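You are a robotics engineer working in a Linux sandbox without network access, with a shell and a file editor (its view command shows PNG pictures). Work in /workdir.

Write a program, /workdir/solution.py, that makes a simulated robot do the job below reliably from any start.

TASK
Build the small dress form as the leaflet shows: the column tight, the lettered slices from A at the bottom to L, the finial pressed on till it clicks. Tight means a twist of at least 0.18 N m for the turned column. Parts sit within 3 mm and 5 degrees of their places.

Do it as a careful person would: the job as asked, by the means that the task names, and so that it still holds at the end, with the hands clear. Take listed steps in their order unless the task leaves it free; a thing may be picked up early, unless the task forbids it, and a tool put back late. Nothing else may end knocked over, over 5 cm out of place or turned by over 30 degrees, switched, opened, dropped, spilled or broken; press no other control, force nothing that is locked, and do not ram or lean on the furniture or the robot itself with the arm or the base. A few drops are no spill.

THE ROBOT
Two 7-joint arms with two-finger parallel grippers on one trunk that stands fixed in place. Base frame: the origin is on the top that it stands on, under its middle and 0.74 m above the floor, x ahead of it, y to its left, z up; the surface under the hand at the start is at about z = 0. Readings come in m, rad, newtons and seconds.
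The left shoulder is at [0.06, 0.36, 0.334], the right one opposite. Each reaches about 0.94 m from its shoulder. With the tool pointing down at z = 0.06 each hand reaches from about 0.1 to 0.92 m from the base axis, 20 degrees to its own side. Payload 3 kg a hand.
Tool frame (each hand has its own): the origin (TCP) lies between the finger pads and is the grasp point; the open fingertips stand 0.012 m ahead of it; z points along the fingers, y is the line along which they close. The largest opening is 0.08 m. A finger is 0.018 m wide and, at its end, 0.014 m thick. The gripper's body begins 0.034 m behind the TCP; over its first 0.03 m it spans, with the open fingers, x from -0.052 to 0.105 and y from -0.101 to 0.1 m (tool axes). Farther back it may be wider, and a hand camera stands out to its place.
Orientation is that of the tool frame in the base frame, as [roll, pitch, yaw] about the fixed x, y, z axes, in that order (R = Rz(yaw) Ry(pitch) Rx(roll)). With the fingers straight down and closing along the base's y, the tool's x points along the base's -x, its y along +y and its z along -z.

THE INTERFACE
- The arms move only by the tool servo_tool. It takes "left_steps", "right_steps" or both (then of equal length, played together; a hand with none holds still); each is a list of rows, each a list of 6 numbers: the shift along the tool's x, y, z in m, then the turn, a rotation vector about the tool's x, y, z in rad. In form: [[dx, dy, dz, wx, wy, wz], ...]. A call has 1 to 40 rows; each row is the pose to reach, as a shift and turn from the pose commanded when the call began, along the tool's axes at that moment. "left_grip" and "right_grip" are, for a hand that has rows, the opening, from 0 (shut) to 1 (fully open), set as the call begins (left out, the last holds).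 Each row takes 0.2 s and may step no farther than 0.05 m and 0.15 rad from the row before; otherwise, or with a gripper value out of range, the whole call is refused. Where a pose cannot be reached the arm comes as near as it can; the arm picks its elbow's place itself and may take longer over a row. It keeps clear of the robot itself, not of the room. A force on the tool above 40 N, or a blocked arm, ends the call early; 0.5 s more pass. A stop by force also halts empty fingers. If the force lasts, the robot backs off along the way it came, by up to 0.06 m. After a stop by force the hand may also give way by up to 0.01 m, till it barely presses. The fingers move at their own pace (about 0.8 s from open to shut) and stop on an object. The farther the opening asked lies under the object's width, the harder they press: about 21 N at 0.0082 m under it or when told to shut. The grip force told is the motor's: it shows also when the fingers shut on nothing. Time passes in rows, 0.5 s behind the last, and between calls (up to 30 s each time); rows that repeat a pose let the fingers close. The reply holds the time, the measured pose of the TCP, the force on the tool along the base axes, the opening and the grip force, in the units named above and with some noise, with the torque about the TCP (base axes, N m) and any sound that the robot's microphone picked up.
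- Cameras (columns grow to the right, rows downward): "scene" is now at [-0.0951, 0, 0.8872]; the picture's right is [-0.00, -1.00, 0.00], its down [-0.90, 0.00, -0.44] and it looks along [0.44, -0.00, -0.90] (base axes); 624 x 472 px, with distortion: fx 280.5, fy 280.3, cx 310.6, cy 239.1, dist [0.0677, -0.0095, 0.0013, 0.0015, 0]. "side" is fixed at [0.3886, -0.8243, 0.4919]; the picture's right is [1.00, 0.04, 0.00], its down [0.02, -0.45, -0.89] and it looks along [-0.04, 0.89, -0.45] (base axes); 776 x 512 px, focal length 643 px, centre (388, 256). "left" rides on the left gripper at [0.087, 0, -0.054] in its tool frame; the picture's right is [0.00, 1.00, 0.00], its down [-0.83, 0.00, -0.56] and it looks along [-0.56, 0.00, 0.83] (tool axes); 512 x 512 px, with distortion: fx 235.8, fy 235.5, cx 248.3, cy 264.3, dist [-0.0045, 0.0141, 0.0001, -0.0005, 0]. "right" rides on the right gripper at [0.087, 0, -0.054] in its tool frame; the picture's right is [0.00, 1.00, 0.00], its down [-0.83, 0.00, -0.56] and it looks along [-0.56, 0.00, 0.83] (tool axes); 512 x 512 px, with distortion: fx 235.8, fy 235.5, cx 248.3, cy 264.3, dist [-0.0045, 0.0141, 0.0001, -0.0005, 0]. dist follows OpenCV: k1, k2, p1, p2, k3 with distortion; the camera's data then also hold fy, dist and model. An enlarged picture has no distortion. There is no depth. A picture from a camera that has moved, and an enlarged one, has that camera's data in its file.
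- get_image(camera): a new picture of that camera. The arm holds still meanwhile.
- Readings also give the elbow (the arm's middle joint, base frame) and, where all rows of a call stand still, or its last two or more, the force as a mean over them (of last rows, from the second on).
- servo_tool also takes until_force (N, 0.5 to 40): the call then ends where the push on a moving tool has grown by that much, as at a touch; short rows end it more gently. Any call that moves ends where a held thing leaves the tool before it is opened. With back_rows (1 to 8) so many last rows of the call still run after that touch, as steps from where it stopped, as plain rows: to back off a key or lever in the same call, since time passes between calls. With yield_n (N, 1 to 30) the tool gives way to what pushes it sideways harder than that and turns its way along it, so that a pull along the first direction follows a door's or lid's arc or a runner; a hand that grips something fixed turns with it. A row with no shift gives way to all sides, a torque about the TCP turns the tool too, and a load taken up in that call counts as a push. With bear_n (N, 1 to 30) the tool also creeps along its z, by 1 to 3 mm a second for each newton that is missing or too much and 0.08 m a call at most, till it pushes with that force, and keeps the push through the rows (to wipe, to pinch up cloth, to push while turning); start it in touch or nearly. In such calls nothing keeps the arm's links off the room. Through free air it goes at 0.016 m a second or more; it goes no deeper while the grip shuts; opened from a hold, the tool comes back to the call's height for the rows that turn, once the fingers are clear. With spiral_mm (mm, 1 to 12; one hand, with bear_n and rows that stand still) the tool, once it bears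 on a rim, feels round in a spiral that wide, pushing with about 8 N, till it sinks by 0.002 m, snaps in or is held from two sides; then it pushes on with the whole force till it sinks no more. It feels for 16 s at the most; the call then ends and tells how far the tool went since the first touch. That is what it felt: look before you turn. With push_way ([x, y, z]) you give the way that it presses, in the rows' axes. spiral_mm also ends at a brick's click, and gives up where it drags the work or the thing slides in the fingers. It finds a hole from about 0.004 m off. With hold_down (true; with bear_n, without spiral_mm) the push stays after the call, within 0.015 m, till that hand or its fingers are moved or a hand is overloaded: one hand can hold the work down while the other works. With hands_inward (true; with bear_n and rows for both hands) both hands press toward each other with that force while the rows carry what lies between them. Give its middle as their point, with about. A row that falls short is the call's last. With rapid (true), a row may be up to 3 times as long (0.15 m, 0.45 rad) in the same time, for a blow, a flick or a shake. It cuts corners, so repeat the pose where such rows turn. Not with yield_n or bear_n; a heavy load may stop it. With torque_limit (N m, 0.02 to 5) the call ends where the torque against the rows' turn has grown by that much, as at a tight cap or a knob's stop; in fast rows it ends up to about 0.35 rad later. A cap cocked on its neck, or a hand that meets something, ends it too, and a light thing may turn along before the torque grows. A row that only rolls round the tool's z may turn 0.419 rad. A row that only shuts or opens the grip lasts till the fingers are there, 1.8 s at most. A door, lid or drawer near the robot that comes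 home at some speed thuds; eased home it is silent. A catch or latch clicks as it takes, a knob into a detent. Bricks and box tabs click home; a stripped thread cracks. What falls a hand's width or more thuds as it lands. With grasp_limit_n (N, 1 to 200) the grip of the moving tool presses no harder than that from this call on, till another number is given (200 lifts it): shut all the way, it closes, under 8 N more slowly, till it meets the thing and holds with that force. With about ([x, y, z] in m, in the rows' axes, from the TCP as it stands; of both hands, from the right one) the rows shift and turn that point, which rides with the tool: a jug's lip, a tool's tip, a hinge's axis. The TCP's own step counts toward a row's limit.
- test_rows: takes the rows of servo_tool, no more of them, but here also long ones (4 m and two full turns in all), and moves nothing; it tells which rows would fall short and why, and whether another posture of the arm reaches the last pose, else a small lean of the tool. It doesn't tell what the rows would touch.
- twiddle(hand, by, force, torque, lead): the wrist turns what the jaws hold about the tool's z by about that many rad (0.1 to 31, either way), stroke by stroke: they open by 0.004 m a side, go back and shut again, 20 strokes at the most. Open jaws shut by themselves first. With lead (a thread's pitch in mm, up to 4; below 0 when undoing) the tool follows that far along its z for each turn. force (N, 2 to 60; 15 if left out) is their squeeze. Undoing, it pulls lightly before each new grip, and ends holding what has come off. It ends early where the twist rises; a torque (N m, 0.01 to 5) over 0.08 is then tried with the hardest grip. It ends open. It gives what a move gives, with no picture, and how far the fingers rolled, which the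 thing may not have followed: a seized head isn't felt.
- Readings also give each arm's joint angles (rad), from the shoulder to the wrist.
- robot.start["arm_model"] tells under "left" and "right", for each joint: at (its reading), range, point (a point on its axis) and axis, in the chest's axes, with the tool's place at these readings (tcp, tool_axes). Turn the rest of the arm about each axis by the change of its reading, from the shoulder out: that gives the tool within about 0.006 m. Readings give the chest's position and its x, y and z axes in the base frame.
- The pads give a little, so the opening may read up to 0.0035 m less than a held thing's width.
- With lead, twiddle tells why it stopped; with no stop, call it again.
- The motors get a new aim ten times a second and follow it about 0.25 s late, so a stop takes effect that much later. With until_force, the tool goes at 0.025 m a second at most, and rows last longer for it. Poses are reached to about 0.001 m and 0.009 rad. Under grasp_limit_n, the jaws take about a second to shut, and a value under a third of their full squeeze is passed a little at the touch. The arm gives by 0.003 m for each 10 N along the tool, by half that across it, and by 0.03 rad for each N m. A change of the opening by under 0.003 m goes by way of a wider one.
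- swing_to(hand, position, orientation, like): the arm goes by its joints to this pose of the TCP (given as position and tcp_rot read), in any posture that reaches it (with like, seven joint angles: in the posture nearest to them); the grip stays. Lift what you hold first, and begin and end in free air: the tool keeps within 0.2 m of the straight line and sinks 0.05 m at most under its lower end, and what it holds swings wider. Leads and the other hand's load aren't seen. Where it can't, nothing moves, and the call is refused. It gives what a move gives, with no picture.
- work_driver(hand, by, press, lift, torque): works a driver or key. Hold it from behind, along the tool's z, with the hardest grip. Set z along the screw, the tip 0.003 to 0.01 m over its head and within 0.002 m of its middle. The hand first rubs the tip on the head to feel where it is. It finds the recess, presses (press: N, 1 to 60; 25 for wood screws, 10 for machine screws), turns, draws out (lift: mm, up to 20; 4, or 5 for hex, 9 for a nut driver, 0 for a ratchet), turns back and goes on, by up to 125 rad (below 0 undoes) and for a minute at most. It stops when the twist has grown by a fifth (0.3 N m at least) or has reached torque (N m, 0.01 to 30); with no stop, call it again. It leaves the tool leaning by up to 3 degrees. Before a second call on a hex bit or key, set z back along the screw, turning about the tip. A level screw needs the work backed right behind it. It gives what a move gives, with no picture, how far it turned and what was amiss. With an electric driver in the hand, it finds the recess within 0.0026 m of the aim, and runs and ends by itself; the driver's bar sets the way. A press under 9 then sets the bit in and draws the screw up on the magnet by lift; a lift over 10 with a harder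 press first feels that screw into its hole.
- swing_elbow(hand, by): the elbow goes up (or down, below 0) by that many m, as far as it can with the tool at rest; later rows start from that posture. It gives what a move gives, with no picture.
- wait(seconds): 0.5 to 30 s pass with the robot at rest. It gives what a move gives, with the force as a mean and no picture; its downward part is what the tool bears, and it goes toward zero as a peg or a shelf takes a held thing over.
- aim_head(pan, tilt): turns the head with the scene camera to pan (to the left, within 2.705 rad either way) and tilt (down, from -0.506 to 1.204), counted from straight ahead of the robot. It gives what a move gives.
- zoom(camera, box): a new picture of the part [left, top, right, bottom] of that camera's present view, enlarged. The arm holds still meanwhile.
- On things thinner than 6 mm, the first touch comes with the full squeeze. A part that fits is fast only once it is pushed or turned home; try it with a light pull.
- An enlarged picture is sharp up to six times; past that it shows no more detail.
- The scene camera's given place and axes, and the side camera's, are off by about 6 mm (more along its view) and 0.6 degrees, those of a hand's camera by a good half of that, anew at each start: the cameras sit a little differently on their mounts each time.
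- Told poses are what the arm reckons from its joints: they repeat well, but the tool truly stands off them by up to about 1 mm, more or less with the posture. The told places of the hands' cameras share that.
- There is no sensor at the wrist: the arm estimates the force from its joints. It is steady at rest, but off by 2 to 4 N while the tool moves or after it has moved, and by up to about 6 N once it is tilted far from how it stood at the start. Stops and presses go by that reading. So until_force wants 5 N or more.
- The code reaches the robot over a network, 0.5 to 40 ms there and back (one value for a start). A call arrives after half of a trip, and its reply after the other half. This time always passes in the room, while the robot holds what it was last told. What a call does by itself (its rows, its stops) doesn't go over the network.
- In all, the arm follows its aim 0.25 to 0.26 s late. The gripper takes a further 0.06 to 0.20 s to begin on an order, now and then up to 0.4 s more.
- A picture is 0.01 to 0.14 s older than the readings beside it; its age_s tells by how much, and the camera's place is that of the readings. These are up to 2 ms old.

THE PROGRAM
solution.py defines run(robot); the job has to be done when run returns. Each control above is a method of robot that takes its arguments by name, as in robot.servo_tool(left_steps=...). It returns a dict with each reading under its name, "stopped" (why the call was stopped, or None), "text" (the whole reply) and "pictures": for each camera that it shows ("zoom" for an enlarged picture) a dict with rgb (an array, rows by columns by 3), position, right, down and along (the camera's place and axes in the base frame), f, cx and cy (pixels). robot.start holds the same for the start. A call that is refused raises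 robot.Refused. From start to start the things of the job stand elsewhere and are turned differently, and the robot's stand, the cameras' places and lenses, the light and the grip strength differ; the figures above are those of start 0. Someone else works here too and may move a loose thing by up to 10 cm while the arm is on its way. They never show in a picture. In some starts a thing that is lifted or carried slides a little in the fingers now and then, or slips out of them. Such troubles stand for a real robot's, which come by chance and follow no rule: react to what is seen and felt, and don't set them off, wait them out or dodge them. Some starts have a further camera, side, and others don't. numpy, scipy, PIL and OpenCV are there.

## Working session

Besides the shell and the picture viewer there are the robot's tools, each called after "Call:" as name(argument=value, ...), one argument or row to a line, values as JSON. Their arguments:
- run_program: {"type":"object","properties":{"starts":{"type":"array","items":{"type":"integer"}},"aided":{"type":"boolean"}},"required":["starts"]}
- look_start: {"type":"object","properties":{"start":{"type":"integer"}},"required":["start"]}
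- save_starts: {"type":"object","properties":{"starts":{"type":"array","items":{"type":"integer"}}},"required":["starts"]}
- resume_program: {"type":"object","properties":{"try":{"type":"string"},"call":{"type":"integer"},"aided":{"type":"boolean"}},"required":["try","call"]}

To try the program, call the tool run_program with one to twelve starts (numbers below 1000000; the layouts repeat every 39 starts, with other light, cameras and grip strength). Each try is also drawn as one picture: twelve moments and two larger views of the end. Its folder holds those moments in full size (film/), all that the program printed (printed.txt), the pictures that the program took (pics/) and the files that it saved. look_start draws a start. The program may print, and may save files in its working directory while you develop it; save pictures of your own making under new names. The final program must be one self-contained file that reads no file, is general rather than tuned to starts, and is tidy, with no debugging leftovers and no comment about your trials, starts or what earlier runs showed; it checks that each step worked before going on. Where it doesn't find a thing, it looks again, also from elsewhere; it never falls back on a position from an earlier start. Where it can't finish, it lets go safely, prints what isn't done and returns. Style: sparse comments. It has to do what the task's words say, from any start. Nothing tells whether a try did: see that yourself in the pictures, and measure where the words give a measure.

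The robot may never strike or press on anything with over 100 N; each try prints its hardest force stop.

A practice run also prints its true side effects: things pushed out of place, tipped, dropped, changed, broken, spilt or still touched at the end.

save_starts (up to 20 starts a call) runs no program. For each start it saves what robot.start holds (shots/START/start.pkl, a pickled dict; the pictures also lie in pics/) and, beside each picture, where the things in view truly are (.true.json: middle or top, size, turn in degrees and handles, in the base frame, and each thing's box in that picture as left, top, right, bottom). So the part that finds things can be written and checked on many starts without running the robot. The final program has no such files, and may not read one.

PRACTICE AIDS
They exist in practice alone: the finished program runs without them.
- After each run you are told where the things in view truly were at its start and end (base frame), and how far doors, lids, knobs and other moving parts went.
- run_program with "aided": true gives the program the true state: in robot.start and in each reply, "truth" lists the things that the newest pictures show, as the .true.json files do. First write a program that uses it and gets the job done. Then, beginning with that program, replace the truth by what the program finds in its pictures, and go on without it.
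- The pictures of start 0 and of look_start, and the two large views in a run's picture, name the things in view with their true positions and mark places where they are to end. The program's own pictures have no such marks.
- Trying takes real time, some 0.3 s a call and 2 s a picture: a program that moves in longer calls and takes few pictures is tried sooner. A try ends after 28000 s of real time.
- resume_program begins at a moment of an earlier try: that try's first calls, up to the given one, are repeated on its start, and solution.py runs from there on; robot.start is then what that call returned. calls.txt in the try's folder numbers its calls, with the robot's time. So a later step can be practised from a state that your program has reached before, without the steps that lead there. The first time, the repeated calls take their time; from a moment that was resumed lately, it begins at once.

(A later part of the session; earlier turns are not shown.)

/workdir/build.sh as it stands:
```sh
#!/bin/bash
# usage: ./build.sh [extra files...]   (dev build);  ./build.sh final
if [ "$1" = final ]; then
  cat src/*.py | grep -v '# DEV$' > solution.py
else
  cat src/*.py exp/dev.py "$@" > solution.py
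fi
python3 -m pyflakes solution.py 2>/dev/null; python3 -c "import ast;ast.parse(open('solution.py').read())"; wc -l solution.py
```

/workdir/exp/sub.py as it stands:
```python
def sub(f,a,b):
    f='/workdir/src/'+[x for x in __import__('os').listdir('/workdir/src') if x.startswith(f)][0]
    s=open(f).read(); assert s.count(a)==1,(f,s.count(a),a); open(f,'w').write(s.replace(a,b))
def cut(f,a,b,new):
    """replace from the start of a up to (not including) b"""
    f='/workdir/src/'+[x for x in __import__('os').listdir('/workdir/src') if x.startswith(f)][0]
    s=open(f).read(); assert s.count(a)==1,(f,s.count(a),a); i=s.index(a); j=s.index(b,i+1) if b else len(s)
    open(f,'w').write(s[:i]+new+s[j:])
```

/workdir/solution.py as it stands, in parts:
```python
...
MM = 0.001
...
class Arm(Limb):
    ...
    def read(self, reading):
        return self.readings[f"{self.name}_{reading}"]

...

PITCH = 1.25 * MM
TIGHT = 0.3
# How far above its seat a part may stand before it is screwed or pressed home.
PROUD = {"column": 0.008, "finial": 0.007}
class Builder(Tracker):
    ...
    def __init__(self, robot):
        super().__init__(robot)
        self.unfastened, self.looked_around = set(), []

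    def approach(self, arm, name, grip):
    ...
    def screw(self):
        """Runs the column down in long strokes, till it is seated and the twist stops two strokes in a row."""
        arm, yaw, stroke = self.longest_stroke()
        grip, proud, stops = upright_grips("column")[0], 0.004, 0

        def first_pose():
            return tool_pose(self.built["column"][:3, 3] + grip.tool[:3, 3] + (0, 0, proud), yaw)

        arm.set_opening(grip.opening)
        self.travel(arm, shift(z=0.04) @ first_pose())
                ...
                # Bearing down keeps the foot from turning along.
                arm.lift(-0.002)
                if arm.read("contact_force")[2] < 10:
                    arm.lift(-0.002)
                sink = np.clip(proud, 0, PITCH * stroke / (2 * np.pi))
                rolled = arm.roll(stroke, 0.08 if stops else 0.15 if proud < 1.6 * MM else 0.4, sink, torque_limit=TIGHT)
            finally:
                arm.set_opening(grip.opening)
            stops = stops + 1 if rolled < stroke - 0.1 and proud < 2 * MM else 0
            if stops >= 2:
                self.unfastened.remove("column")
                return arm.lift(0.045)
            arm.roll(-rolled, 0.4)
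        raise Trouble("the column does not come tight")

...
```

```bash
cd /workdir && for f in runs/02[5-9]*/log.txt runs/03[0-5]*/log.txt; do echo -n "$(echo $f | cut -d/ -f2 | sed s/_start/:/)="; grep "  stroke" $f | awk '{s+=$(NF-4)} END{printf "%.1f  ", s}'; done; echo; grep -B12 "stroke 0.64" runs/035_start142/log.txt | cut -c1-300;  grep -B9 "stroke 2.68" runs/035_start142/log.txt | cut -c1-300
```

```text
025:23=0.0  025:24=0.0  025:26=0.0  025:29=0.0  025:32=0.0  026:23=0.0  026:26=0.0  026:32=0.0  027:23=0.0  027:32=0.0  028:23=0.0  029:23=0.0  030:27=25.3  030:29=25.5  030:55=25.6  030:62=26.7  030:63=25.6  030:65=25.8  030:71=25.5  030:72=25.6  030:73=27.0  030:74=25.8  030:75=25.5  030:77=26.5  031:115=25.7  031:62=27.2  031:74=25.4  031:78=25.6  031:79=26.1  031:80=25.5  031:81=25.4  031:82=26.0  031:83=26.0  031:84=25.4  031:85=25.5  031:86=26.0  032:80=0.0  033:87=25.9  033:88=25.4  033:89=25.4  033:90=25.4  033:91=25.4  033:92=25.5  033:93=25.9  033:94=25.4  033:95=25.9  033:96=25.6  033:97=25.5  033:98=25.5  034:100=25.7  034:101=25.4  034:102=25.3  034:103=25.5  034:104=25.5  034:123=25.3  034:132=25.4  034:154=25.5  034:155=25.6  034:93=25.9  034:96=25.5  034:99=25.6  035:105=25.3  035:106=26.0  035:107=25.4  035:108=25.5  035:109=25.5  035:110=26.8  035:111=26.6  035:112=26.0  035:113=25.4  035:114=26.6  035:117=25.6  035:142=25.3  
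[  318]   192.0 r servo [319.4, -20.0, 83.2] yaw -2.38 gap 25.4 F [-6.0, -1.3, 9.6] M [0.785, 0.19, 0.12, 2.634, -0.079, 0.316, -2.929]
[  327]   198.5 r servo [319.5, -20.1, 82.5] yaw -0.49 gap 25.4 F [-5.4, -1.7, 14.9] M [1.662, 0.257, -0.656, 2.615, 0.449, 0.356, 1.091]
[  329]   199.9 r servo [319.6, -20.2, 82.4] yaw -0.49 gap 41.3 F [-0.8, 0.1, 0.0] M [1.662, 0.257, -0.656, 2.613, 0.445, 0.356, 1.093]
[  329]    stroke 4.4 of 4.4 proud 1.5 
[  331]   202.6 r servo [319.7, -21.0, 77.9] yaw -2.38 gap 41.3 F [-1.6, -0.1, -1.1] M [0.768, 0.208, 0.131, 2.634, -0.094, 0.297, -2.922]
[  332]    measure 18 column 0.65 [319.6, -20.4, 32.1] yaw 45.0 up [-0.004, -0.007, 1.0] moved [0.1, 0.1, -1.1, 2.2, -8.2, 0.0] 
[  333]   203.5 r servo [319.7, -20.9, 81.6] yaw -2.38 gap 41.3 F [-1.7, -1.2, -1.0] M [0.757, 0.195, 0.143, 2.632, -0.068, 0.316, -2.937]
[  333]   204.6 r servo [319.3, -20.4, 81.6] yaw -2.38 gap 25.7 F [-2.8, 1.2, -0.3] M [0.757, 0.197, 0.145, 2.632, -0.066, 0.316, -2.937]
[  334]   205.3 r servo [319.4, -20.4, 81.6] yaw -2.38 gap 25.7 F [-6.0, -1.7, 5.9] M [0.756, 0.197, 0.145, 2.632, -0.066, 0.318, -2.937]
[  335]   206.0 r servo [319.4, -20.4, 81.6] yaw -2.38 gap 25.7 F [-7.3, -3.3, 11.3] M [0.756, 0.197, 0.145, 2.632, -0.068, 0.318, -2.937]
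[  337]   207.7 r servo [319.0, -20.4, 81.4] yaw -3.02 gap 25.7 F [-1.8, 0.0, -0.2] M [0.85, 0.195, 0.063, 2.632, -0.023, 0.314, -2.33] stopped in row 6 (right hand): the torque grew by the amount asked; the commanded pose is now the measured one
[  338]   208.6 r servo [319.0, -20.4, 81.4] yaw -3.02 gap 41.8 F [0.3, 1.1, -1.0] M [0.85, 0.195, 0.061, 2.632, -0.023, 0.314, -2.33]
[  338]    stroke 0.64 of 4.4 proud 0.4 
[  338]    stroke 0.64 of 4.4 proud 0.4 
[  338]   209.6 r servo [319.0, -20.5, 81.4] yaw -2.38 gap 41.8 F [-1.6, -1.3, -0.6] M [0.716, 0.199, 0.182, 2.632, -0.106, 0.318, -2.911]
[  340]    measure 19 column 0.62 [319.5, -20.3, 32.2] yaw 45.0 up [-0.004, -0.008, 1.0] moved [-0.1, 0.2, 0.1, 2.8, -8.7, 0.0] 
[  340]   210.4 r servo [320.1, -20.3, 81.1] yaw -2.38 gap 41.8 F [-2.2, -0.8, -0.9] M [0.716, 0.199, 0.18, 2.628, -0.105, 0.319, -2.908]
[  341]   211.6 r servo [319.7, -19.9, 81.1] yaw -2.38 gap 25.7 F [-1.7, -1.4, -0.7] M [0.717, 0.201, 0.18, 2.628, -0.106, 0.319, -2.906]
[  342]   212.3 r servo [319.8, -19.9, 81.1] yaw -2.38 gap 25.7 F [-2.6, -2.9, 4.6] M [0.717, 0.201, 0.18, 2.628, -0.106, 0.319, -2.904]
[  343]   213.0 r servo [319.8, -19.9, 81.1] yaw -2.38 gap 25.7 F [-4.5, -5.6, 11.1] M [0.717, 0.201, 0.18, 2.628, -0.106, 0.319, -2.904]
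[  352]   222.7 r servo [319.4, -20.6, 80.9] yaw 1.22 gap 25.7 F [-2.6, -0.1, 2.3] M [1.236, 0.206, -0.281, 2.628, 0.183, 0.319, -0.435] stopped in row 35 (right hand): the torque grew by the amount asked; the commanded pose is now the measured one
[  354]   223.7 r servo [319.4, -20.6, 80.8] yaw 1.23 gap 40.8 F [-2.2, 1.5, 1.0] M [1.234, 0.208, -0.279, 2.628, 0.182, 0.319, -0.443]
[  354]    stroke 2.68 of 4.4 proud 0.4 
```

```bash
cd /workdir && cp solution.py old/final_v1.py && python3 - <<'E'
exec(open('/workdir/exp/sub.py').read())
sub('k','''PITCH = 1.25 * MM
TIGHT = 0.3
''','''PITCH, THREAD_TURNS = 1.25 * MM, 4
TIGHT = 0.3
''')
sub('k','''        self.unfastened, self.looked_around = set(), []
''','''        self.unfastened, self.looked_around, self.turns = set(), [], 0.0
''')
sub('k','''"""Runs the column down in long strokes, till it is seated and the twist stops two strokes in a row."""''','''"""Runs the column down in long strokes, till it is seated and the twist stops stroke after stroke."""''')
sub('k','''            stops = stops + 1 if rolled < stroke - 0.1 and proud < 2 * MM else 0
            if stops >= 2:
''','''            self.turns += rolled / (2 * np.pi)
            stops = stops + 1 if rolled < stroke - 0.1 and proud < 2 * MM else 0
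            # A stop before the thread's end may be mere rubbing.
            if stops >= (2 if self.turns > THREAD_TURNS else 6):
''')
E
./build.sh; cat src/j_track.py | sed -n 1,56p
```

```text
2074 solution.py
# ---------------------------------------------------------------- keeping track

ON_TOWER = (0.005, 0.005, 0.002, 0.006, 0.006, 0.1)
IN_HAND = (0.002, 0.0006, 0.001, 0.01, 0.015, 0.05)
SLIPPED = (0.004, 0.0006, 0.003, 0.01, 0.08, 0.05)
ANYHOW = (0.02, 0.02, 0.008, 0.2, 0.2, 0.3)


def attitudes(name):
    """Turns in which a fallen part may come to rest: flat, leaning on something, toppled, on edge."""
    if SHAPES[name].round:
        kinds = (([(0, 0)], [0]), ([(0, 0.3)], AROUND[::3]), ([(0, np.pi / 2)], AROUND))
    else:
        kinds = [(tilts, AROUND) for tilts in ([(0, 0)], [(0.3, 0), (-0.3, 0), (0, 0.25), (0, -0.25)],
                                               [(2.9, 0), (-2.9, 0)], [(np.pi / 2, 0), (-np.pi / 2, 0)])]
    return [[spin(yaw) @ pose(turn=(x, y, 0)) for x, y in tilts for yaw in yaws] for tilts, yaws in kinds]


class Tracker(Planner):
    """Measures the parts closely, and finds again what has moved or fallen."""

    def __init__(self, robot):
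        super().__init__(robot)
        self.tower_in_doubt = False

    def screen(self, arm, names):
        """Tells which points the hand and the named parts of the tower hide."""
        parts = [(SHAPES[n], inv(self.built[n])) for n in names]
        return lambda points, eye: np.any([arm.hides(points, eye)]
                                          + [s.hides(apply(T, points), apply(T, eye)) for s, T in parts], 0)

    def measure(self, arm, name, guesses, slack, span=0.008, hidden=None, frame=None):
        """A part's pose in a close picture, and how well the picture agrees with it."""
        view = arm.look(np.concatenate([frame_of(name, T, span + 0.004) for T in guesses]))
        found = search(view, SHAPES[name], guesses, span, slack, frame, hidden or arm.hides)
        log("   measure", keep(view, name, found[0], f"{found[1]:.2f}", hidden or arm.hides), name, round(found[1], 2), show(found[0]), "moved", six(inv(guesses[0]) @ found[0]), truth_of(name, found[0]))  # DEV
        return found

    def note(self, name, T):
        """Records where a loose part lies; a toppled round one is turned so that its x axis points down."""
        T = shift(z=max(-SHAPES[name].footing(T)[2] - 0.5 * MM, 0)) @ T
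        if tilt_of(T) < 0.05:
            T = level(T)
        elif SHAPES[name].round and toppled(T):
            T = T @ spin(np.arctan2(-T[2, 1], -T[2, 0]))
        self.loose[name] = T
        self.missing.pop(name, None)

    def take_stock(self, view):
        """Parts in whose place the view shows the bare table count as missing."""
        table = is_table(hues(view, {})).astype(np.float32)
        for name, T in list(self.loose.items()):
            uv = view.project(apply(T, SHAPES[name].body.rings().mean(0) * (0.55, 0.55, 1)))
            if view.shows(uv).all() and sample(table, uv[None]).mean() > 0.25:
                self.lose(name, T[:3, 3])
```

Call:
run_program(
  starts=[208,212,213,214,215,216,217,218,219,220,221,222],
)

```text
start 208: the program ran to its end; ended at 724 s after 586 calls; force stops 0; side effects: none; picture: runs/037_start208/film.png
truly, at the start (base frame, m): form foot middle [0.372, -0.056, 0.022], turned -85.0 degrees; column collar middle [0.123, 0.079, 0.005], turned 77.0 degrees; hip plate middle [0.482, 0.023, 0.011], turned 95.0 degrees; form slice middle [0.376, 0.074, 0.01], turned -88.0 degrees; form slice middle [0.186, -0.288, 0.01], turned 163.0 degrees; form slice middle [0.299, 0.217, 0.01], turned -58.0 degrees; form slice middle [0.375, -0.158, 0.01], turned -179.0 degrees; form slice middle [0.541, 0.258, 0.01], turned -164.0 degrees; form slice middle [0.445, -0.28, 0.01], turned -73.0 degrees; form slice middle [0.395, 0.202, 0.01], turned 116.0 degrees; form slice middle [0.196, -0.11, 0.01], turned 102.0 degrees; form slice middle [0.403, 0.329, 0.01], turned 152.0 degrees; form slice middle [0.308, -0.244, 0.01], turned -80.0 degrees; form slice middle [0.224, 0.1, 0.01], turned 7.0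 degrees; form slice middle [0.484, -0.108, 0.011], turned 97.0 degrees; form neck middle [0.189, 0.0, 0.019], turned 114.0 degrees
truly, at the end (base frame, m): form foot middle [0.373, -0.057, 0.022], turned -85.0 degrees; column collar middle [0.372, -0.057, 0.027], turned 65.0 degrees; hip plate middle [0.371, -0.058, 0.092], turned 135.0 degrees; form slice middle [0.372, -0.058, 0.106], turned 134.0 degrees; form slice middle [0.372, -0.059, 0.119], turned 134.0 degrees; form slice middle [0.372, -0.058, 0.132], turned 135.0 degrees; form slice middle [0.373, -0.058, 0.145], turned 135.0 degrees; form slice middle [0.374, -0.057, 0.158], turned 134.0 degrees; form slice middle [0.374, -0.056, 0.171], turned 134.0 degrees; form slice middle [0.375, -0.055, 0.184], turned 134.0 degrees; form slice middle [0.376, -0.055, 0.197], turned 134.0 degrees; form slice middle [0.377, -0.053, 0.21], turned 134.0 degrees; form slice middle [0.376, -0.055, 0.223], turned 134.0 degrees; form slice middle [0.373, -0.057, 0.236], turned 134.0 degrees; form slice middle [0.373, -0.057, 0.25], turned 134.0 degrees; form neck middle [0.374, -0.057, 0.271], turned 87.0 degrees
Trying again: it found no way there; nothing moved.
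Trying again: it found no way there; nothing moved.
Trying again: it found no way there; nothing moved.
Trying again: it found no way there; nothing moved.
Trying again: it found no way there; nothing moved.
Trying again: D has moved or fallen.
The dress form is built.
real 876 cpu 64

start 212: the program ran to its end; ended at 718 s after 593 calls; force stops 0; side effects: none; picture: runs/037_start212/film.png
truly, at the start (base frame, m): form foot middle [0.346, 0.037, 0.022], turned -85.0 degrees; column collar middle [0.274, -0.083, 0.005], turned -91.0 degrees; hip plate middle [0.483, 0.055, 0.011], turned -87.0 degrees; form slice middle [0.377, 0.162, 0.01], turned -88.0 degrees; form slice middle [0.261, -0.158, 0.01], turned -91.0 degrees; form slice middle [0.112, 0.198, 0.01], turned 89.0 degrees; form slice middle [0.368, -0.165, 0.01], turned 39.0 degrees; form slice middle [0.479, 0.264, 0.01], turned 94.0 degrees; form slice middle [0.541, -0.279, 0.01], turned -65.0 degrees; form slice middle [0.46, 0.163, 0.01], turned -35.0 degrees; form slice middle [0.158, -0.215, 0.01], turned -94.0 degrees; form slice middle [0.299, 0.267, 0.01], turned -87.0 degrees; form slice middle [0.345, -0.29, 0.01], turned 21.0 degrees; form slice middle [0.214, 0.163, 0.01], turned 115.0 degrees; form slice middle [0.459, -0.078, 0.011], turned -63.0 degrees; form neck middle [0.226, 0.385, 0.019], turned -29.0 degrees
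truly, at the end (base frame, m): form foot middle [0.346, 0.037, 0.022], turned -83.0 degrees; column collar middle [0.346, 0.037, 0.027], turned -74.0 degrees; hip plate middle [0.346, 0.036, 0.092], turned -157.0 degrees; form slice middle [0.346, 0.036, 0.106], turned -157.0 degrees; form slice middle [0.347, 0.035, 0.119], turned -157.0 degrees; form slice middle [0.347, 0.036, 0.132], turned -157.0 degrees; form slice middle [0.346, 0.037, 0.145], turned -157.0 degrees; form slice middle [0.346, 0.039, 0.158], turned -157.0 degrees; form slice middle [0.346, 0.039, 0.171], turned -157.0 degrees; form slice middle [0.346, 0.039, 0.184], turned -157.0 degrees; form slice middle [0.346, 0.04, 0.197], turned -157.0 degrees; form slice middle [0.345, 0.042, 0.21], turned -157.0 degrees; form slice middle [0.346, 0.04, 0.223], turned -157.0 degrees; form slice middle [0.347, 0.037, 0.236], turned -157.0 degrees; form slice middle [0.347, 0.037, 0.25], turned -157.0 degrees; form neck middle [0.347, 0.038, 0.271], turned 30.0 degrees
Trying again: hip has moved or fallen.
Trying again: C has moved or fallen.
Trying again: the left hand fell short.
Trying again: J has moved or fallen.
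The dress form is built.
real 863 cpu 60

start 213: the program ran to its end; ended at 679 s after 586 calls; force stops 0; side effects: none; picture: runs/037_start213/film.png
truly, at the start (base frame, m): form foot middle [0.353, -0.049, 0.022], turned -84.0 degrees; column collar middle [0.175, -0.118, 0.005], turned 14.0 degrees; hip plate middle [0.482, -0.083, 0.011], turned 177.0 degrees; form slice middle [0.409, 0.087, 0.01], turned -79.0 degrees; form slice middle [0.27, -0.338, 0.01], turned 170.0 degrees; form slice middle [0.166, 0.208, 0.01], turned -66.0 degrees; form slice middle [0.351, -0.229, 0.01], turned -103.0 degrees; form slice middle [0.527, 0.212, 0.01], turned -134.0 degrees; form slice middle [0.535, -0.37, 0.01], turned -25.0 degrees; form slice middle [0.491, -0.006, 0.01], turned 95.0 degrees; form slice middle [0.218, -0.19, 0.01], turned -84.0 degrees; form slice middle [0.316, 0.08, 0.01], turned -75.0 degrees; form slice middle [0.392, -0.334, 0.01], turned -135.0 degrees; form slice middle [0.145, 0.04, 0.01], turned 89.0 degrees; form slice middle [0.47, -0.178, 0.011], turned -144.0 degrees; form neck middle [0.247, 0.267, 0.019], turned -38.0 degrees
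truly, at the end (base frame, m): form foot middle [0.352, -0.049, 0.022], turned -83.0 degrees; column collar middle [0.353, -0.049, 0.027], turned 42.0 degrees; hip plate middle [0.352, -0.051, 0.092], turned -180.0 degrees; form slice middle [0.353, -0.051, 0.106], turned -180.0 degrees; form slice middle [0.353, -0.051, 0.119], turned 180.0 degrees; form slice middle [0.353, -0.05, 0.132], turned 180.0 degrees; form slice middle [0.353, -0.049, 0.145], turned 180.0 degrees; form slice middle [0.353, -0.048, 0.158], turned 180.0 degrees; form slice middle [0.353, -0.048, 0.171], turned 180.0 degrees; form slice middle [0.353, -0.047, 0.184], turned 180.0 degrees; form slice middle [0.353, -0.046, 0.197], turned 180.0 degrees; form slice middle [0.353, -0.043, 0.21], turned 180.0 degrees; form slice middle [0.353, -0.046, 0.223], turned -180.0 degrees; form slice middle [0.353, -0.048, 0.236], turned -180.0 degrees; form slice middle [0.353, -0.049, 0.25], turned -180.0 degrees; form neck middle [0.353, -0.047, 0.271], turned -58.0 degrees
Trying again: K does not go onto J.
The dress form is built.
real 871 cpu 53

start 214: the program ran to its end; ended at 591 s after 507 calls; force stops 0; side effects: none; picture: runs/037_start214/film.png
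truly, at the start (base frame, m): form foot middle [0.376, 0.004, 0.022], turned -90.0 degrees; column collar middle [0.276, 0.395, 0.005], turned 161.0 degrees; hip plate middle [0.486, 0.019, 0.011], turned -90.0 degrees; form slice middle [0.357, 0.158, 0.01], turned -31.0 degrees; form slice middle [0.262, -0.274, 0.01], turned 179.0 degrees; form slice middle [0.293, 0.319, 0.01], turned -160.0 degrees; form slice middle [0.362, -0.14, 0.01], turned 119.0 degrees; form slice middle [0.548, 0.349, 0.01], turned -161.0 degrees; form slice middle [0.457, -0.257, 0.01], turned -76.0 degrees; form slice middle [0.47, 0.185, 0.01], turned 166.0 degrees; form slice middle [0.275, -0.062, 0.01], turned 88.0 degrees; form slice middle [0.394, 0.34, 0.01], turned -102.0 degrees; form slice middle [0.373, -0.253, 0.01], turned -74.0 degrees; form slice middle [0.241, 0.105, 0.01], turned 80.0 degrees; form slice middle [0.467, -0.17, 0.011], turned 145.0 degrees; form neck middle [0.086, 0.168, 0.019], turned 10.0 degrees
truly, at the end (base frame, m): form foot middle [0.376, 0.004, 0.022], turned -84.0 degrees; column collar middle [0.376, 0.003, 0.027], turned -90.0 degrees; hip plate middle [0.375, 0.002, 0.092], turned 157.0 degrees; form slice middle [0.375, 0.002, 0.106], turned 157.0 degrees; form slice middle [0.375, 0.002, 0.119], turned 157.0 degrees; form slice middle [0.375, 0.003, 0.132], turned 157.0 degrees; form slice middle [0.375, 0.003, 0.145], turned 157.0 degrees; form slice middle [0.376, 0.004, 0.158], turned 157.0 degrees; form slice middle [0.376, 0.005, 0.171], turned 157.0 degrees; form slice middle [0.377, 0.005, 0.184], turned 156.0 degrees; form slice middle [0.377, 0.006, 0.197], turned 157.0 degrees; form slice middle [0.379, 0.008, 0.21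], turned 157.0 degrees; form slice middle [0.378, 0.006, 0.223], turned 157.0 degrees; form slice middle [0.376, 0.003, 0.236], turned 157.0 degrees; form slice middle [0.376, 0.003, 0.25], turned 157.0 degrees; form neck middle [0.376, 0.004, 0.271], turned 46.0 degrees
The dress form is built.
real 779 cpu 44

start 215: the program ran to its end; ended at 630 s after 525 calls; force stops 0; side effects: none; picture: runs/037_start215/film.png
truly, at the start (base frame, m): form foot middle [0.381, -0.062, 0.022], turned -93.0 degrees; column collar middle [0.167, -0.169, 0.005], turned 107.0 degrees; hip plate middle [0.166, -0.013, 0.011], turned 56.0 degrees; form slice middle [0.349, 0.069, 0.01], turned 4.0 degrees; form slice middle [0.254, -0.305, 0.01], turned -23.0 degrees; form slice middle [0.195, 0.313, 0.01], turned -178.0 degrees; form slice middle [0.398, -0.173, 0.01], turned -5.0 degrees; form slice middle [0.447, 0.179, 0.01], turned -95.0 degrees; form slice middle [0.462, -0.357, 0.01], turned 73.0 degrees; form slice middle [0.458, 0.055, 0.01], turned -99.0 degrees; form slice middle [0.269, -0.162, 0.01], turned 90.0 degrees; form slice middle [0.347, 0.236, 0.01], turned -171.0 degrees; form slice middle [0.377, -0.31, 0.01], turned -74.0 degrees; form slice middle [0.197, 0.136, 0.01], turned 8.0 degrees; form slice middle [0.484, -0.212, 0.011], turned -59.0 degrees; form neck middle [0.559, 0.289, 0.019], turned -26.0 degrees
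truly, at the end (base frame, m): form foot middle [0.379, -0.067, 0.022], turned -104.0 degrees; column collar middle [0.379, -0.068, 0.027], turned 126.0 degrees; hip plate middle [0.378, -0.066, 0.092], turned 23.0 degrees; form slice middle [0.379, -0.066, 0.106], turned 24.0 degrees; form slice middle [0.379, -0.066, 0.119], turned 24.0 degrees; form slice middle [0.379, -0.066, 0.132], turned 24.0 degrees; form slice middle [0.38, -0.067, 0.145], turned 24.0 degrees; form slice middle [0.38, -0.068, 0.158], turned 24.0 degrees; form slice middle [0.38, -0.068, 0.171], turned 24.0 degrees; form slice middle [0.38, -0.069, 0.184], turned 24.0 degrees; form slice middle [0.381, -0.07, 0.197], turned 24.0 degrees; form slice middle [0.381, -0.072, 0.21], turned 24.0 degrees; form slice middle [0.38, -0.07, 0.223], turned 24.0 degrees; form slice middle [0.379, -0.067, 0.236], turned 24.0 degrees; form slice middle [0.379, -0.066, 0.25], turned 24.0 degrees; form neck middle [0.38, -0.067, 0.271], turned -81.0 degrees
The dress form is built.
real 770 cpu 47

start 216: the program ran to its end; ended at 636 s after 539 calls; force stops 0; side effects: none; picture: runs/037_start216/film.png
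truly, at the start (base frame, m): form foot middle [0.366, 0.348, 0.022], turned -99.0 degrees; column collar middle [0.253, 0.366, 0.005], turned -166.0 degrees; hip plate middle [0.488, 0.264, 0.011], turned -81.0 degrees; form slice middle [0.402, 0.49, 0.01], turned -102.0 degrees; form slice middle [0.142, 0.132, 0.01], turned -19.0 degrees; form slice middle [0.155, 0.595, 0.01], turned 64.0 degrees; form slice middle [0.365, 0.218, 0.01], turned 47.0 degrees; form slice middle [0.473, 0.619, 0.01], turned -88.0 degrees; form slice middle [0.613, 0.026, 0.01], turned 70.0 degrees; form slice middle [0.485, 0.446, 0.01], turned -75.0 degrees; form slice middle [0.27, 0.117, 0.01], turned -86.0 degrees; form slice middle [0.265, 0.634, 0.01], turned 119.0 degrees; form slice middle [0.368, 0.11, 0.01], turned -55.0 degrees; form slice middle [0.175, 0.479, 0.01], turned 59.0 degrees; form slice middle [0.482, 0.123, 0.011], turned -82.0 degrees; form neck middle [0.366, 0.641, 0.019], turned -175.0 degrees
truly, at the end (base frame, m): form foot middle [0.366, 0.349, 0.022], turned -99.0 degrees; column collar middle [0.366, 0.349, 0.027], turned -171.0 degrees; hip plate middle [0.366, 0.351, 0.092], turned 0.0 degrees; form slice middle [0.367, 0.351, 0.106], turned 0.0 degrees; form slice middle [0.367, 0.352, 0.119], turned 0.0 degrees; form slice middle [0.367, 0.351, 0.132], turned 0.0 degrees; form slice middle [0.366, 0.35, 0.145], turned 0.0 degrees; form slice middle [0.367, 0.349, 0.158], turned 0.0 degrees; form slice middle [0.367, 0.349, 0.171], turned 1.0 degrees; form slice middle [0.367, 0.348, 0.184], turned 1.0 degrees; form slice middle [0.367, 0.347, 0.197], turned 1.0 degrees; form slice middle [0.367, 0.344, 0.21], turned 1.0 degrees; form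 slice middle [0.366, 0.347, 0.223], turned 1.0 degrees; form slice middle [0.366, 0.35, 0.236], turned 1.0 degrees; form slice middle [0.366, 0.35, 0.25], turned 1.0 degrees; form neck middle [0.366, 0.349, 0.271], turned 143.0 degrees
The dress form is built.
real 798 cpu 47

start 217: the program ran to its end; ended at 600 s after 502 calls; force stops 0; side effects: none; picture: runs/037_start217/film.png
truly, at the start (base frame, m): form foot middle [0.372, 0.042, 0.022], turned -93.0 degrees; column collar middle [0.264, 0.026, 0.005], turned -19.0 degrees; hip plate middle [0.492, -0.004, 0.011], turned -70.0 degrees; form slice middle [0.338, 0.182, 0.01], turned -74.0 degrees; form slice middle [0.221, -0.238, 0.01], turned 103.0 degrees; form slice middle [0.263, 0.317, 0.01], turned -136.0 degrees; form slice middle [0.347, -0.09, 0.01], turned 1.0 degrees; form slice middle [0.571, 0.373, 0.01], turned -150.0 degrees; form slice middle [0.427, -0.233, 0.01], turned -176.0 degrees; form slice middle [0.432, 0.161, 0.01], turned -99.0 degrees; form slice middle [0.232, -0.081, 0.01], turned 57.0 degrees; form slice middle [0.47, 0.268, 0.01], turned -76.0 degrees; form slice middle [0.328, -0.193, 0.01], turned 152.0 degrees; form slice middle [0.207, 0.107, 0.01], turned -177.0 degrees; form slice middle [0.427, -0.158, 0.011], turned -78.0 degrees; form neck middle [0.423, 0.438, 0.019], turned -115.0 degrees
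truly, at the end (base frame, m): form foot middle [0.372, 0.042, 0.022], turned -92.0 degrees; column collar middle [0.372, 0.042, 0.027], turned -5.0 degrees; hip plate middle [0.372, 0.043, 0.092], turned -23.0 degrees; form slice middle [0.372, 0.043, 0.106], turned -23.0 degrees; form slice middle [0.373, 0.043, 0.119], turned -22.0 degrees; form slice middle [0.372, 0.043, 0.132], turned -23.0 degrees; form slice middle [0.372, 0.042, 0.145], turned -22.0 degrees; form slice middle [0.372, 0.041, 0.158], turned -22.0 degrees; form slice middle [0.372, 0.04, 0.171], turned -22.0 degrees; form slice middle [0.372, 0.04, 0.184], turned -22.0 degrees; form slice middle [0.371, 0.039, 0.197], turned -22.0 degrees; form slice middle [0.371, 0.037, 0.21], turned -22.0 degrees; form slice middle [0.371, 0.04, 0.223], turned -22.0 degrees; form slice middle [0.372, 0.043, 0.236], turned -22.0 degrees; form slice middle [0.373, 0.043, 0.25], turned -22.0 degrees; form neck middle [0.372, 0.042, 0.271], turned -172.0 degrees
The dress form is built.
real 753 cpu 45

start 218: the program ran to its end; ended at 626 s after 531 calls; force stops 0; side effects: none; picture: runs/037_start218/film.png
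truly, at the start (base frame, m): form foot middle [0.377, -0.063, 0.022], turned -90.0 degrees; column collar middle [0.263, -0.04, 0.005], turned 162.0 degrees; hip plate middle [0.482, -0.015, 0.011], turned -88.0 degrees; form slice middle [0.384, 0.089, 0.01], turned 115.0 degrees; form slice middle [0.281, -0.403, 0.01], turned -74.0 degrees; form slice middle [0.147, 0.234, 0.01], turned 118.0 degrees; form slice middle [0.331, -0.211, 0.01], turned 107.0 degrees; form slice middle [0.484, 0.194, 0.01], turned 20.0 degrees; form slice middle [0.517, -0.359, 0.01], turned 170.0 degrees; form slice middle [0.476, 0.079, 0.01], turned -89.0 degrees; form slice middle [0.236, -0.269, 0.01], turned -61.0 degrees; form slice middle [0.346, 0.231, 0.01], turned 120.0 degrees; form slice middle [0.386, -0.345, 0.01], turned 73.0 degrees; form slice middle [0.165, 0.0, 0.01], turned 171.0 degrees; form slice middle [0.443, -0.224, 0.011], turned -10.0 degrees; form neck middle [0.139, 0.105, 0.019], turned 57.0 degrees
truly, at the end (base frame, m): form foot middle [0.376, -0.064, 0.022], turned -86.0 degrees; column collar middle [0.377, -0.064, 0.027], turned 175.0 degrees; hip plate middle [0.378, -0.063, 0.092], turned -45.0 degrees; form slice middle [0.378, -0.063, 0.106], turned -45.0 degrees; form slice middle [0.378, -0.062, 0.119], turned -45.0 degrees; form slice middle [0.378, -0.063, 0.132], turned -45.0 degrees; form slice middle [0.377, -0.064, 0.145], turned -46.0 degrees; form slice middle [0.376, -0.065, 0.158], turned -46.0 degrees; form slice middle [0.376, -0.065, 0.171], turned -46.0 degrees; form slice middle [0.375, -0.066, 0.184], turned -46.0 degrees; form slice middle [0.374, -0.067, 0.197], turned -46.0 degrees; form slice middle [0.373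, -0.068, 0.21], turned -46.0 degrees; form slice middle [0.375, -0.066, 0.223], turned -46.0 degrees; form slice middle [0.377, -0.064, 0.236], turned -46.0 degrees; form slice middle [0.378, -0.064, 0.25], turned -46.0 degrees; form neck middle [0.377, -0.065, 0.271], turned 62.0 degrees
The dress form is built.
real 770 cpu 46

start 219: the program ran to its end; ended at 599 s after 510 calls; force stops 0; side effects: none; picture: runs/037_start219/film.png
truly, at the start (base frame, m): form foot middle [0.22, 0.037, 0.022], turned -173.0 degrees; column collar middle [0.501, -0.02, 0.005], turned -115.0 degrees; hip plate middle [0.409, 0.064, 0.011], turned -34.0 degrees; form slice middle [0.396, 0.191, 0.01], turned 147.0 degrees; form slice middle [0.17, -0.189, 0.01], turned -163.0 degrees; form slice middle [0.233, 0.397, 0.01], turned -87.0 degrees; form slice middle [0.433, -0.117, 0.01], turned -97.0 degrees; form slice middle [0.455, 0.336, 0.01], turned -98.0 degrees; form slice middle [0.485, -0.261, 0.01], turned 30.0 degrees; form slice middle [0.491, 0.186, 0.01], turned -96.0 degrees; form slice middle [0.156, -0.085, 0.01], turned -86.0 degrees; form slice middle [0.347, 0.337, 0.01], turned -27.0 degrees; form slice middle [0.339, -0.235, 0.01], turned -107.0 degrees; form slice middle [0.271, 0.189, 0.01], turned 48.0 degrees; form slice middle [0.502, -0.104, 0.011], turned 106.0 degrees; form neck middle [0.312, 0.435, 0.019], turned 86.0 degrees
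truly, at the end (base frame, m): form foot middle [0.22, 0.037, 0.022], turned -173.0 degrees; column collar middle [0.22, 0.037, 0.027], turned -85.0 degrees; hip plate middle [0.221, 0.039, 0.092], turned -23.0 degrees; form slice middle [0.221, 0.039, 0.106], turned -23.0 degrees; form slice middle [0.221, 0.039, 0.119], turned -23.0 degrees; form slice middle [0.221, 0.039, 0.132], turned -23.0 degrees; form slice middle [0.22, 0.038, 0.145], turned -23.0 degrees; form slice middle [0.22, 0.037, 0.158], turned -22.0 degrees; form slice middle [0.22, 0.036, 0.171], turned -22.0 degrees; form slice middle [0.22, 0.036, 0.184], turned -22.0 degrees; form slice middle [0.219, 0.035, 0.197], turned -22.0 degrees; form slice middle [0.218, 0.033, 0.21], turned -22.0 degrees; form slice middle [0.219, 0.035, 0.223], turned -22.0 degrees; form slice middle [0.221, 0.038, 0.236], turned -22.0 degrees; form slice middle [0.221, 0.038, 0.25], turned -23.0 degrees; form neck middle [0.22, 0.037, 0.271], turned 48.0 degrees
The dress form is built.
real 773 cpu 45

start 220: the program ran to its end; ended at 827 s after 641 calls; force stops 0; side effects: none; picture: runs/037_start220/film.png
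truly, at the start (base frame, m): form foot middle [0.32, -0.02, 0.022], turned -114.0 degrees; column collar middle [0.108, 0.003, 0.005], turned -60.0 degrees; hip plate middle [0.447, -0.036, 0.011], turned -99.0 degrees; form slice middle [0.328, 0.123, 0.01], turned -89.0 degrees; form slice middle [0.244, -0.334, 0.01], turned -92.0 degrees; form slice middle [0.237, 0.31, 0.01], turned -3.0 degrees; form slice middle [0.329, -0.169, 0.01], turned -14.0 degrees; form slice middle [0.479, 0.263, 0.01], turned -79.0 degrees; form slice middle [0.425, -0.291, 0.01], turned -60.0 degrees; form slice middle [0.41, 0.129, 0.01], turned -117.0 degrees; form slice middle [0.082, -0.08, 0.01], turned -163.0 degrees; form slice middle [0.375, 0.264, 0.01], turned 50.0 degrees; form slice middle [0.325, -0.273, 0.01], turned -87.0 degrees; form slice middle [0.185, 0.05, 0.01], turned -95.0 degrees; form slice middle [0.424, -0.163, 0.011], turned 24.0 degrees; form neck middle [0.169, 0.396, 0.019], turned -70.0 degrees
truly, at the end (base frame, m): form foot middle [0.321, -0.022, 0.022], turned -124.0 degrees; column collar middle [0.321, -0.022, 0.027], turned -105.0 degrees; hip plate middle [0.321, -0.023, 0.092], turned 180.0 degrees; form slice middle [0.321, -0.023, 0.106], turned 180.0 degrees; form slice middle [0.321, -0.024, 0.119], turned 180.0 degrees; form slice middle [0.321, -0.023, 0.132], turned 180.0 degrees; form slice middle [0.322, -0.022, 0.145], turned 180.0 degrees; form slice middle [0.321, -0.021, 0.158], turned 180.0 degrees; form slice middle [0.321, -0.02, 0.171], turned 180.0 degrees; form slice middle [0.321, -0.02, 0.184], turned 180.0 degrees; form slice middle [0.321, -0.019, 0.197], turned -180.0 degrees; form slice middle [0.321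, -0.017, 0.21], turned -180.0 degrees; form slice middle [0.322, -0.019, 0.223], turned -180.0 degrees; form slice middle [0.321, -0.022, 0.236], turned 180.0 degrees; form slice middle [0.321, -0.023, 0.25], turned 180.0 degrees; form neck middle [0.321, -0.022, 0.271], turned -134.0 degrees
The dress form is built.
real 965 cpu 72

start 221: the program ran to its end; ended at 681 s after 562 calls; force stops 0; side effects: none; picture: runs/037_start221/film.png
truly, at the start (base frame, m): form foot middle [0.369, -0.017, 0.022], turned -83.0 degrees; column collar middle [0.259, 0.072, 0.005], turned -85.0 degrees; hip plate middle [0.484, -0.017, 0.011], turned 86.0 degrees; form slice middle [0.352, 0.103, 0.01], turned 12.0 degrees; form slice middle [0.255, -0.376, 0.01], turned -58.0 degrees; form slice middle [0.108, 0.193, 0.01], turned -119.0 degrees; form slice middle [0.409, -0.187, 0.01], turned -126.0 degrees; form slice middle [0.425, 0.212, 0.01], turned 145.0 degrees; form slice middle [0.471, -0.316, 0.01], turned 110.0 degrees; form slice middle [0.49, 0.099, 0.01], turned -80.0 degrees; form slice middle [0.282, -0.2, 0.01], turned -93.0 degrees; form slice middle [0.22, 0.226, 0.01], turned 140.0 degrees; form slice middle [0.363, -0.35, 0.01], turned -169.0 degrees; form slice middle [0.187, 0.008, 0.01], turned 86.0 degrees; form slice middle [0.498, -0.144, 0.011], turned 100.0 degrees; form neck middle [0.302, 0.32, 0.019], turned 71.0 degrees
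truly, at the end (base frame, m): form foot middle [0.369, -0.018, 0.022], turned -78.0 degrees; column collar middle [0.369, -0.018, 0.027], turned -92.0 degrees; hip plate middle [0.369, -0.02, 0.092], turned 180.0 degrees; form slice middle [0.37, -0.02, 0.106], turned 180.0 degrees; form slice middle [0.37, -0.021, 0.119], turned 180.0 degrees; form slice middle [0.37, -0.02, 0.132], turned 180.0 degrees; form slice middle [0.37, -0.019, 0.145], turned -180.0 degrees; form slice middle [0.37, -0.017, 0.158], turned -180.0 degrees; form slice middle [0.37, -0.017, 0.171], turned -180.0 degrees; form slice middle [0.37, -0.017, 0.184], turned -180.0 degrees; form slice middle [0.37, -0.015, 0.197], turned -180.0 degrees; form slice middle [0.37, -0.013, 0.21], turned -180.0 degrees; form slice middle [0.37, -0.016, 0.223], turned 180.0 degrees; form slice middle [0.37, -0.019, 0.236], turned 180.0 degrees; form slice middle [0.37, -0.02, 0.25], turned -180.0 degrees; form neck middle [0.37, -0.018, 0.271], turned 58.0 degrees
The dress form is built.
real 829 cpu 51

start 222: the program ran to its end; ended at 660 s after 558 calls; force stops 0; side effects: none; picture: runs/037_start222/film.png
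truly, at the start (base frame, m): form foot middle [0.39, -0.132, 0.022], turned -84.0 degrees; column collar middle [0.322, 0.135, 0.005], turned 45.0 degrees; hip plate middle [0.496, -0.118, 0.011], turned -93.0 degrees; form slice middle [0.411, 0.036, 0.01], turned 59.0 degrees; form slice middle [0.265, -0.421, 0.01], turned -76.0 degrees; form slice middle [0.109, 0.153, 0.01], turned 101.0 degrees; form slice middle [0.379, -0.249, 0.01], turned -23.0 degrees; form slice middle [0.478, 0.291, 0.01], turned -86.0 degrees; form slice middle [0.5, -0.354, 0.01], turned 41.0 degrees; form slice middle [0.5, 0.003, 0.01], turned 100.0 degrees; form slice middle [0.241, -0.271, 0.01], turned 19.0 degrees; form slice middle [0.439, 0.174, 0.01], turned 96.0 degrees; form slice middle [0.387, -0.374, 0.01], turned -62.0 degrees; form slice middle [0.26, 0.044, 0.01], turned -9.0 degrees; form slice middle [0.516, -0.267, 0.011], turned -85.0 degrees; form neck middle [0.201, -0.048, 0.019], turned 114.0 degrees
truly, at the end (base frame, m): form foot middle [0.39, -0.133, 0.022], turned -86.0 degrees; column collar middle [0.39, -0.133, 0.027], turned 17.0 degrees; hip plate middle [0.39, -0.132, 0.092], turned 0.0 degrees; form slice middle [0.39, -0.132, 0.106], turned 1.0 degrees; form slice middle [0.39, -0.132, 0.119], turned 1.0 degrees; form slice middle [0.39, -0.132, 0.132], turned 1.0 degrees; form slice middle [0.39, -0.133, 0.145], turned 1.0 degrees; form slice middle [0.39, -0.134, 0.158], turned 0.0 degrees; form slice middle [0.39, -0.134, 0.171], turned 0.0 degrees; form slice middle [0.39, -0.135, 0.184], turned 0.0 degrees; form slice middle [0.391, -0.136, 0.197], turned 0.0 degrees; form slice middle [0.391, -0.139, 0.21], turned 0.0 degrees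; form slice middle [0.391, -0.136, 0.223], turned 0.0 degrees; form slice middle [0.391, -0.133, 0.236], turned 0.0 degrees; form slice middle [0.391, -0.132, 0.25], turned 0.0 degrees; form neck middle [0.391, -0.134, 0.271], turned 138.0 degrees
Trying again: the right hand has no clear way.
Trying again: K has moved or fallen.
The dress form is built.
real 826 cpu 54
```

```bash
cd /workdir && grep -E "PLAN B|refused|TROUBLE" runs/037_start208/log.txt | cut -c1-220; echo; grep -E "PLAN K|LEFT K|TROUBLE|measure.* [JK] " runs/037_start213/log.txt | cut -c1-200; echo; grep -B4 "TROUBLE NoWay" runs/037_start212/log.txt runs/037_start222/log.txt | cut -d- -f2- | cut -c1-330; for f in runs/037*/log.txt; do grep "  stroke" $f | awk '{s+=$(NF-4)} END{printf "%.1f/%d  ", s, NR}'; done
```

```text
[  353] PLAN B left 2.1 grip 1.7 lean 0.85 use 2 [373.3, -57.0, 107.3] yaw 134.9 up [0.0, 0.0, 1.0]
[  355]    refused [187.7, -291.0, 53.7] yaw 163.3 up [-0.719, 0.219, -0.659] [1.06 1.11 0.21 1.11 0.45 1.5  0.75] [0.05  0.05  0.05  0.05  0.05  0.048]
[  355] TROUBLE NoWay it found no way there; nothing moved
[  357] PLAN B right 3.0 grip 1.7 lean 0.85 use 2 [373.3, -57.0, 107.3] yaw 134.9 up [0.0, 0.0, 1.0]
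[  361]    refused [187.7, -291.0, 53.7] yaw 163.3 up [-0.719, 0.219, -0.659] [0.06 0.13 0.1  2.96 0.43 0.89 0.04] [0.05  0.05  0.05  0.05  0.05  0.048]
[  361] TROUBLE NoWay it found no way there; nothing moved
[  362] PLAN B left 4.1 grip 1.7 lean 0.85 use 2 [373.3, -57.0, 107.3] yaw 134.9 up [0.0, 0.0, 1.0]
[  365]    refused [187.7, -291.0, 53.7] yaw 163.3 up [-0.719, 0.219, -0.659] [1.06 1.11 0.21 1.11 0.45 1.5  0.75] [0.05  0.05  0.05  0.05  0.05  0.048]
[  365] TROUBLE NoWay it found no way there; nothing moved
[  366] PLAN B right 5.0 grip 1.7 lean 0.85 use 2 [373.3, -57.0, 107.3] yaw 134.9 up [0.0, 0.0, 1.0]
[  368]    refused [187.7, -291.0, 53.7] yaw 163.3 up [-0.719, 0.219, -0.659] [0.06 0.13 0.1  2.96 0.43 0.89 0.04] [0.05  0.05  0.05  0.05  0.05  0.048]
[  368] TROUBLE NoWay it found no way there; nothing moved
[  370] PLAN B left 6.1 grip 1.7 lean 0.85 use 2 [373.3, -57.0, 107.3] yaw 134.9 up [0.0, 0.0, 1.0]
[  372]    refused [187.7, -291.0, 53.7] yaw 163.3 up [-0.719, 0.219, -0.659] [1.06 1.11 0.21 1.11 0.45 1.5  0.75] [0.05  0.05  0.05  0.05  0.05  0.048]
[  372] TROUBLE NoWay it found no way there; nothing moved
[  374] PLAN B left 6.6 grip 0.9 lean 0.4 use 0 [234.9, -238.5, -0.1] yaw 163.2 up [0.0, -0.002, 1.0]
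[  398] PLAN B left 0.0 grip 0 lean 0.0 use 2 [373.3, -57.0, 107.3] yaw 134.9 up [0.0, 0.0, 1.0]
[  492] TROUBLE Lost D has moved or fallen

[  612]    measure 77 J 0.69 [394.0, -336.5, -0.0] yaw -135.3 up [-0.004, -0.002, 1.0] moved [0.5, -0.1, 0.4, 3.6, 2.2, -5.0] 
[  615]    measure 78 J 0.68 [393.6, -336.6, 0.5] yaw -135.4 up [-0.005, -0.001, 1.0] moved [0.3, -0.2, 0.5, 2.9, 4.3, -0.9] 
[  624]    measure 80 J 0.63 [407.7, -50.5, 257.6] yaw 179.5 up [-0.004, 0.001, 1.0] moved [-0.4, -0.1, -0.1, 2.7, 4.5, 0.5] 
[  633]    measure 81 J 0.57 [352.5, -49.1, 212.9] yaw 179.4 up [0.003, 0.0, 1.0] moved [0.6, -1.1, -0.1, 0.4, -3.0, -1.6] 
[  634] PLAN K right 3.2 grip 1.2 lean 0.6 use 2 [353.0, -50.2, 225.7] yaw 179.5 up [0.0, 0.0, 1.0]
[  640]    measure 82 K 0.74 [145.5, 40.0, 0.3] yaw 88.7 up [-0.002, 0.002, 1.0] moved [-0.7, 0.3, 0.8, -0.0, -0.5, -4.3] 
[  642]    measure 83 K 0.67 [145.5, 39.6, 1.0] yaw 88.7 up [-0.001, 0.002, 1.0] moved [-0.4, 0.0, 0.7, -1.0, 1.8, -0.4] 
[  650]    measure 84 J 0.7 [352.1, -48.6, 212.1] yaw 179.5 up [0.011, 0.001, 1.0] moved [0.9, -1.6, -0.6, 1.1, -10.8, 1.0] 
[  651]    measure 85 K 0.69 [272.4, -89.3, 335.7] yaw 178.8 up [-0.008, -0.007, 1.0] moved [-0.2, -0.1, -0.3, -7.3, 7.5, -4.6] 
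[  655]    LEFT K 8.5 of 6.7 rise -0.6 [-0.0, -0.2, 8.5, -4.6, 2.4, 3.8]
[  660]    measure 86 J 0.69 [352.3, -48.6, 211.2] yaw 179.7 up [0.009, 0.002, 1.0] moved [-0.2, 0.0, -1.5, 2.4, -8.9, 2.0] 
[  661]    measure 87 K 0.69 [246.7, -48.6, 335.2] yaw 179.4 up [-0.003, -0.002, 1.0] moved [-0.1, -0.0, 0.3, -1.9, 0.5, 1.2] 
[  666]    LEFT K 9.4 of 6.7 rise -1.5 [-0.3, -0.4, 9.4, -3.2, 3.0, 3.8]
[  672]    measure 88 J 0.68 [352.2, -48.8, 211.3] yaw 179.6 up [0.009, 0.002, 1.0] moved [0.1, 0.2, -1.4, 2.3, -8.9, -1.1] 
[  673]    measure 89 K 0.68 [246.9, -48.7, 334.3] yaw 179.5 up [0.007, -0.01, 1.0] moved [0.4, 0.2, 0.2, -7.4, -8.8, -2.3] 
[  680]    LEFT K 2.8 of 6.7 rise -1.4 [-0.2, -0.6, 2.8, -6.5, 1.2, -0.1]
[  687]    LEFT K 2.4 of 6.7 rise -1.4 [-1.4, -0.6, 2.4, -6.5, -2.8, 1.8]
[  693]    LEFT K 9.5 of 6.7 rise -1.4 [2.0, -0.8, 9.5, -0.7, -0.7, 1.9]
[  699]    LEFT K 9.4 of 6.7 rise -1.4 [0.4, -1.7, 9.4, -0.7, -0.7, 0.9]
[  704]    LEFT K 9.6 of 6.7 rise -1.4 [0.4, 1.1, 9.6, -0.7, -0.7, 1.9]
[  707] TROUBLE Trouble K does not go onto J
[  718]    measure 90 K 0.65 [359.8, 135.2, 44.8] yaw 45.2 up [-0.009, 0.001, 1.0] moved [-0.5, -0.1, -0.3, -4.8, -6.9, 3.1] 
[  724] PLAN K right 0.1 grip 0 lean 0.0 use 2 [352.2, -48.8, 225.7] yaw 179.6 up [0.0, 0.0, 1.0]
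[  727]    measure 91 K 0.68 [360.9, 135.6, 0.8] yaw 44.7 up [0.003, 0.006, 1.0] moved [0.5, -0.8, 0.8, -2.5, 6.6, -4.9] 
[  730]    measure 92 K 0.58 [360.7, 135.6, 1.1] yaw 44.7 up [-0.0, 0.007, 1.0] moved [-0.2, 0.1, 0.3, -5.0, 4.5, -0.3] 
[  740]    measure 93 J 0.8 [352.4, -48.6, 212.3] yaw 179.8 up [0.009, -0.002, 1.0] moved [-0.1, -0.1, -0.4, -1.8, -9.1, 4.4] 
[  741]    measure 94 K 0.62 [296.7, -48.8, 271.4] yaw 179.4 up [0.004, -0.01, 1.0] moved [0.3, 0.1, -0.5, -7.4, -7.6, 0.5] 
[  749]    LEFT K 1.0 of 6.7 rise -0.4 [0.3, -0.1, 1.0, -2.2, -3.6, 2.8]
[  753]    measure 95 K 0.65 [351.7, -48.3, 226.5] yaw -180.0 up [0.004, -0.01, 1.0] moved [0.6, -0.3, 0.1, -10.2, -3.9, 3.1] 
[  766]    measure 98 K 0.8 [351.6, -48.2, 225.9] yaw 179.9 up [-0.001, 0.002, 1.0] moved [0.8, -0.4, 0.2, 1.7, 0.7, 1.0] 

[  389] PLAN C left 7.2 grip 1.0 lean 1.0 use 0 [151.5, 205.0, 0.0] yaw 91.2 up [0.0, 0.0, 1.0]
[  391]   313.4 l servo [419.9, 199.0, 439.4] yaw -0.00 gap 50.2 F [0.3, -0.2, 0.7] M [0.363, -0.274, -0.014, 2.051, 0.129, 1.74, 0.344]
[  392]   315.7 l swing [139.8, 238.7, 73.7] yaw -1.56 gap 50.2 F [1.5, -2.1, 1.0] M [1.276, 0.171, -0.012, 2.855, -0.267, 1.112, -0.042]
[  394]   316.4 l servo [134.2, 246.4, 63.8] yaw -1.55 gap 50.2 F [-0.2, -3.5, 2.8] M [1.276, 0.202, -0.007, 2.873, -0.267, 1.066, -0.024] left hand out of reach, approached as far as the arm can: row 1 (row 1: the arm would meet the robot's body; short by 0.014 m and 0.0 rad)
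runs/037_start212/log.txt:[  394] TROUBLE NoWay the left hand fell short
-
[  388] STEP C t 304.7
[  388] PLAN C right 1.4 grip 0.4 lean 0.2 use 2 [389.0, -134.5, 121.8] yaw 0.1 up [0.0, 0.0, 1.0]
[  389]   306.1 r servo [391.0, -131.9, 156.2] yaw 0.01 gap 68.5 F [-1.2, 1.5, -1.5] M [0.394, 0.185, 0.089, 2.313, 0.278, 1.236, 0.307]
[  390]   308.3 l swing [446.9, 172.6, 404.0] yaw -0.45 gap 70.1 F [0.8, 1.1, 1.5] M [0.435, -0.403, 0.016, 2.302, 0.005, 1.243, -0.005]
runs/037_start222/log.txt:[  391] TROUBLE NoWay the right hand has no clear way
25.5/7  25.5/7  25.5/7  25.5/7  25.6/7  27.2/8  25.5/7  25.5/7  26.2/7  45.6/12  25.6/7  27.2/8  
```

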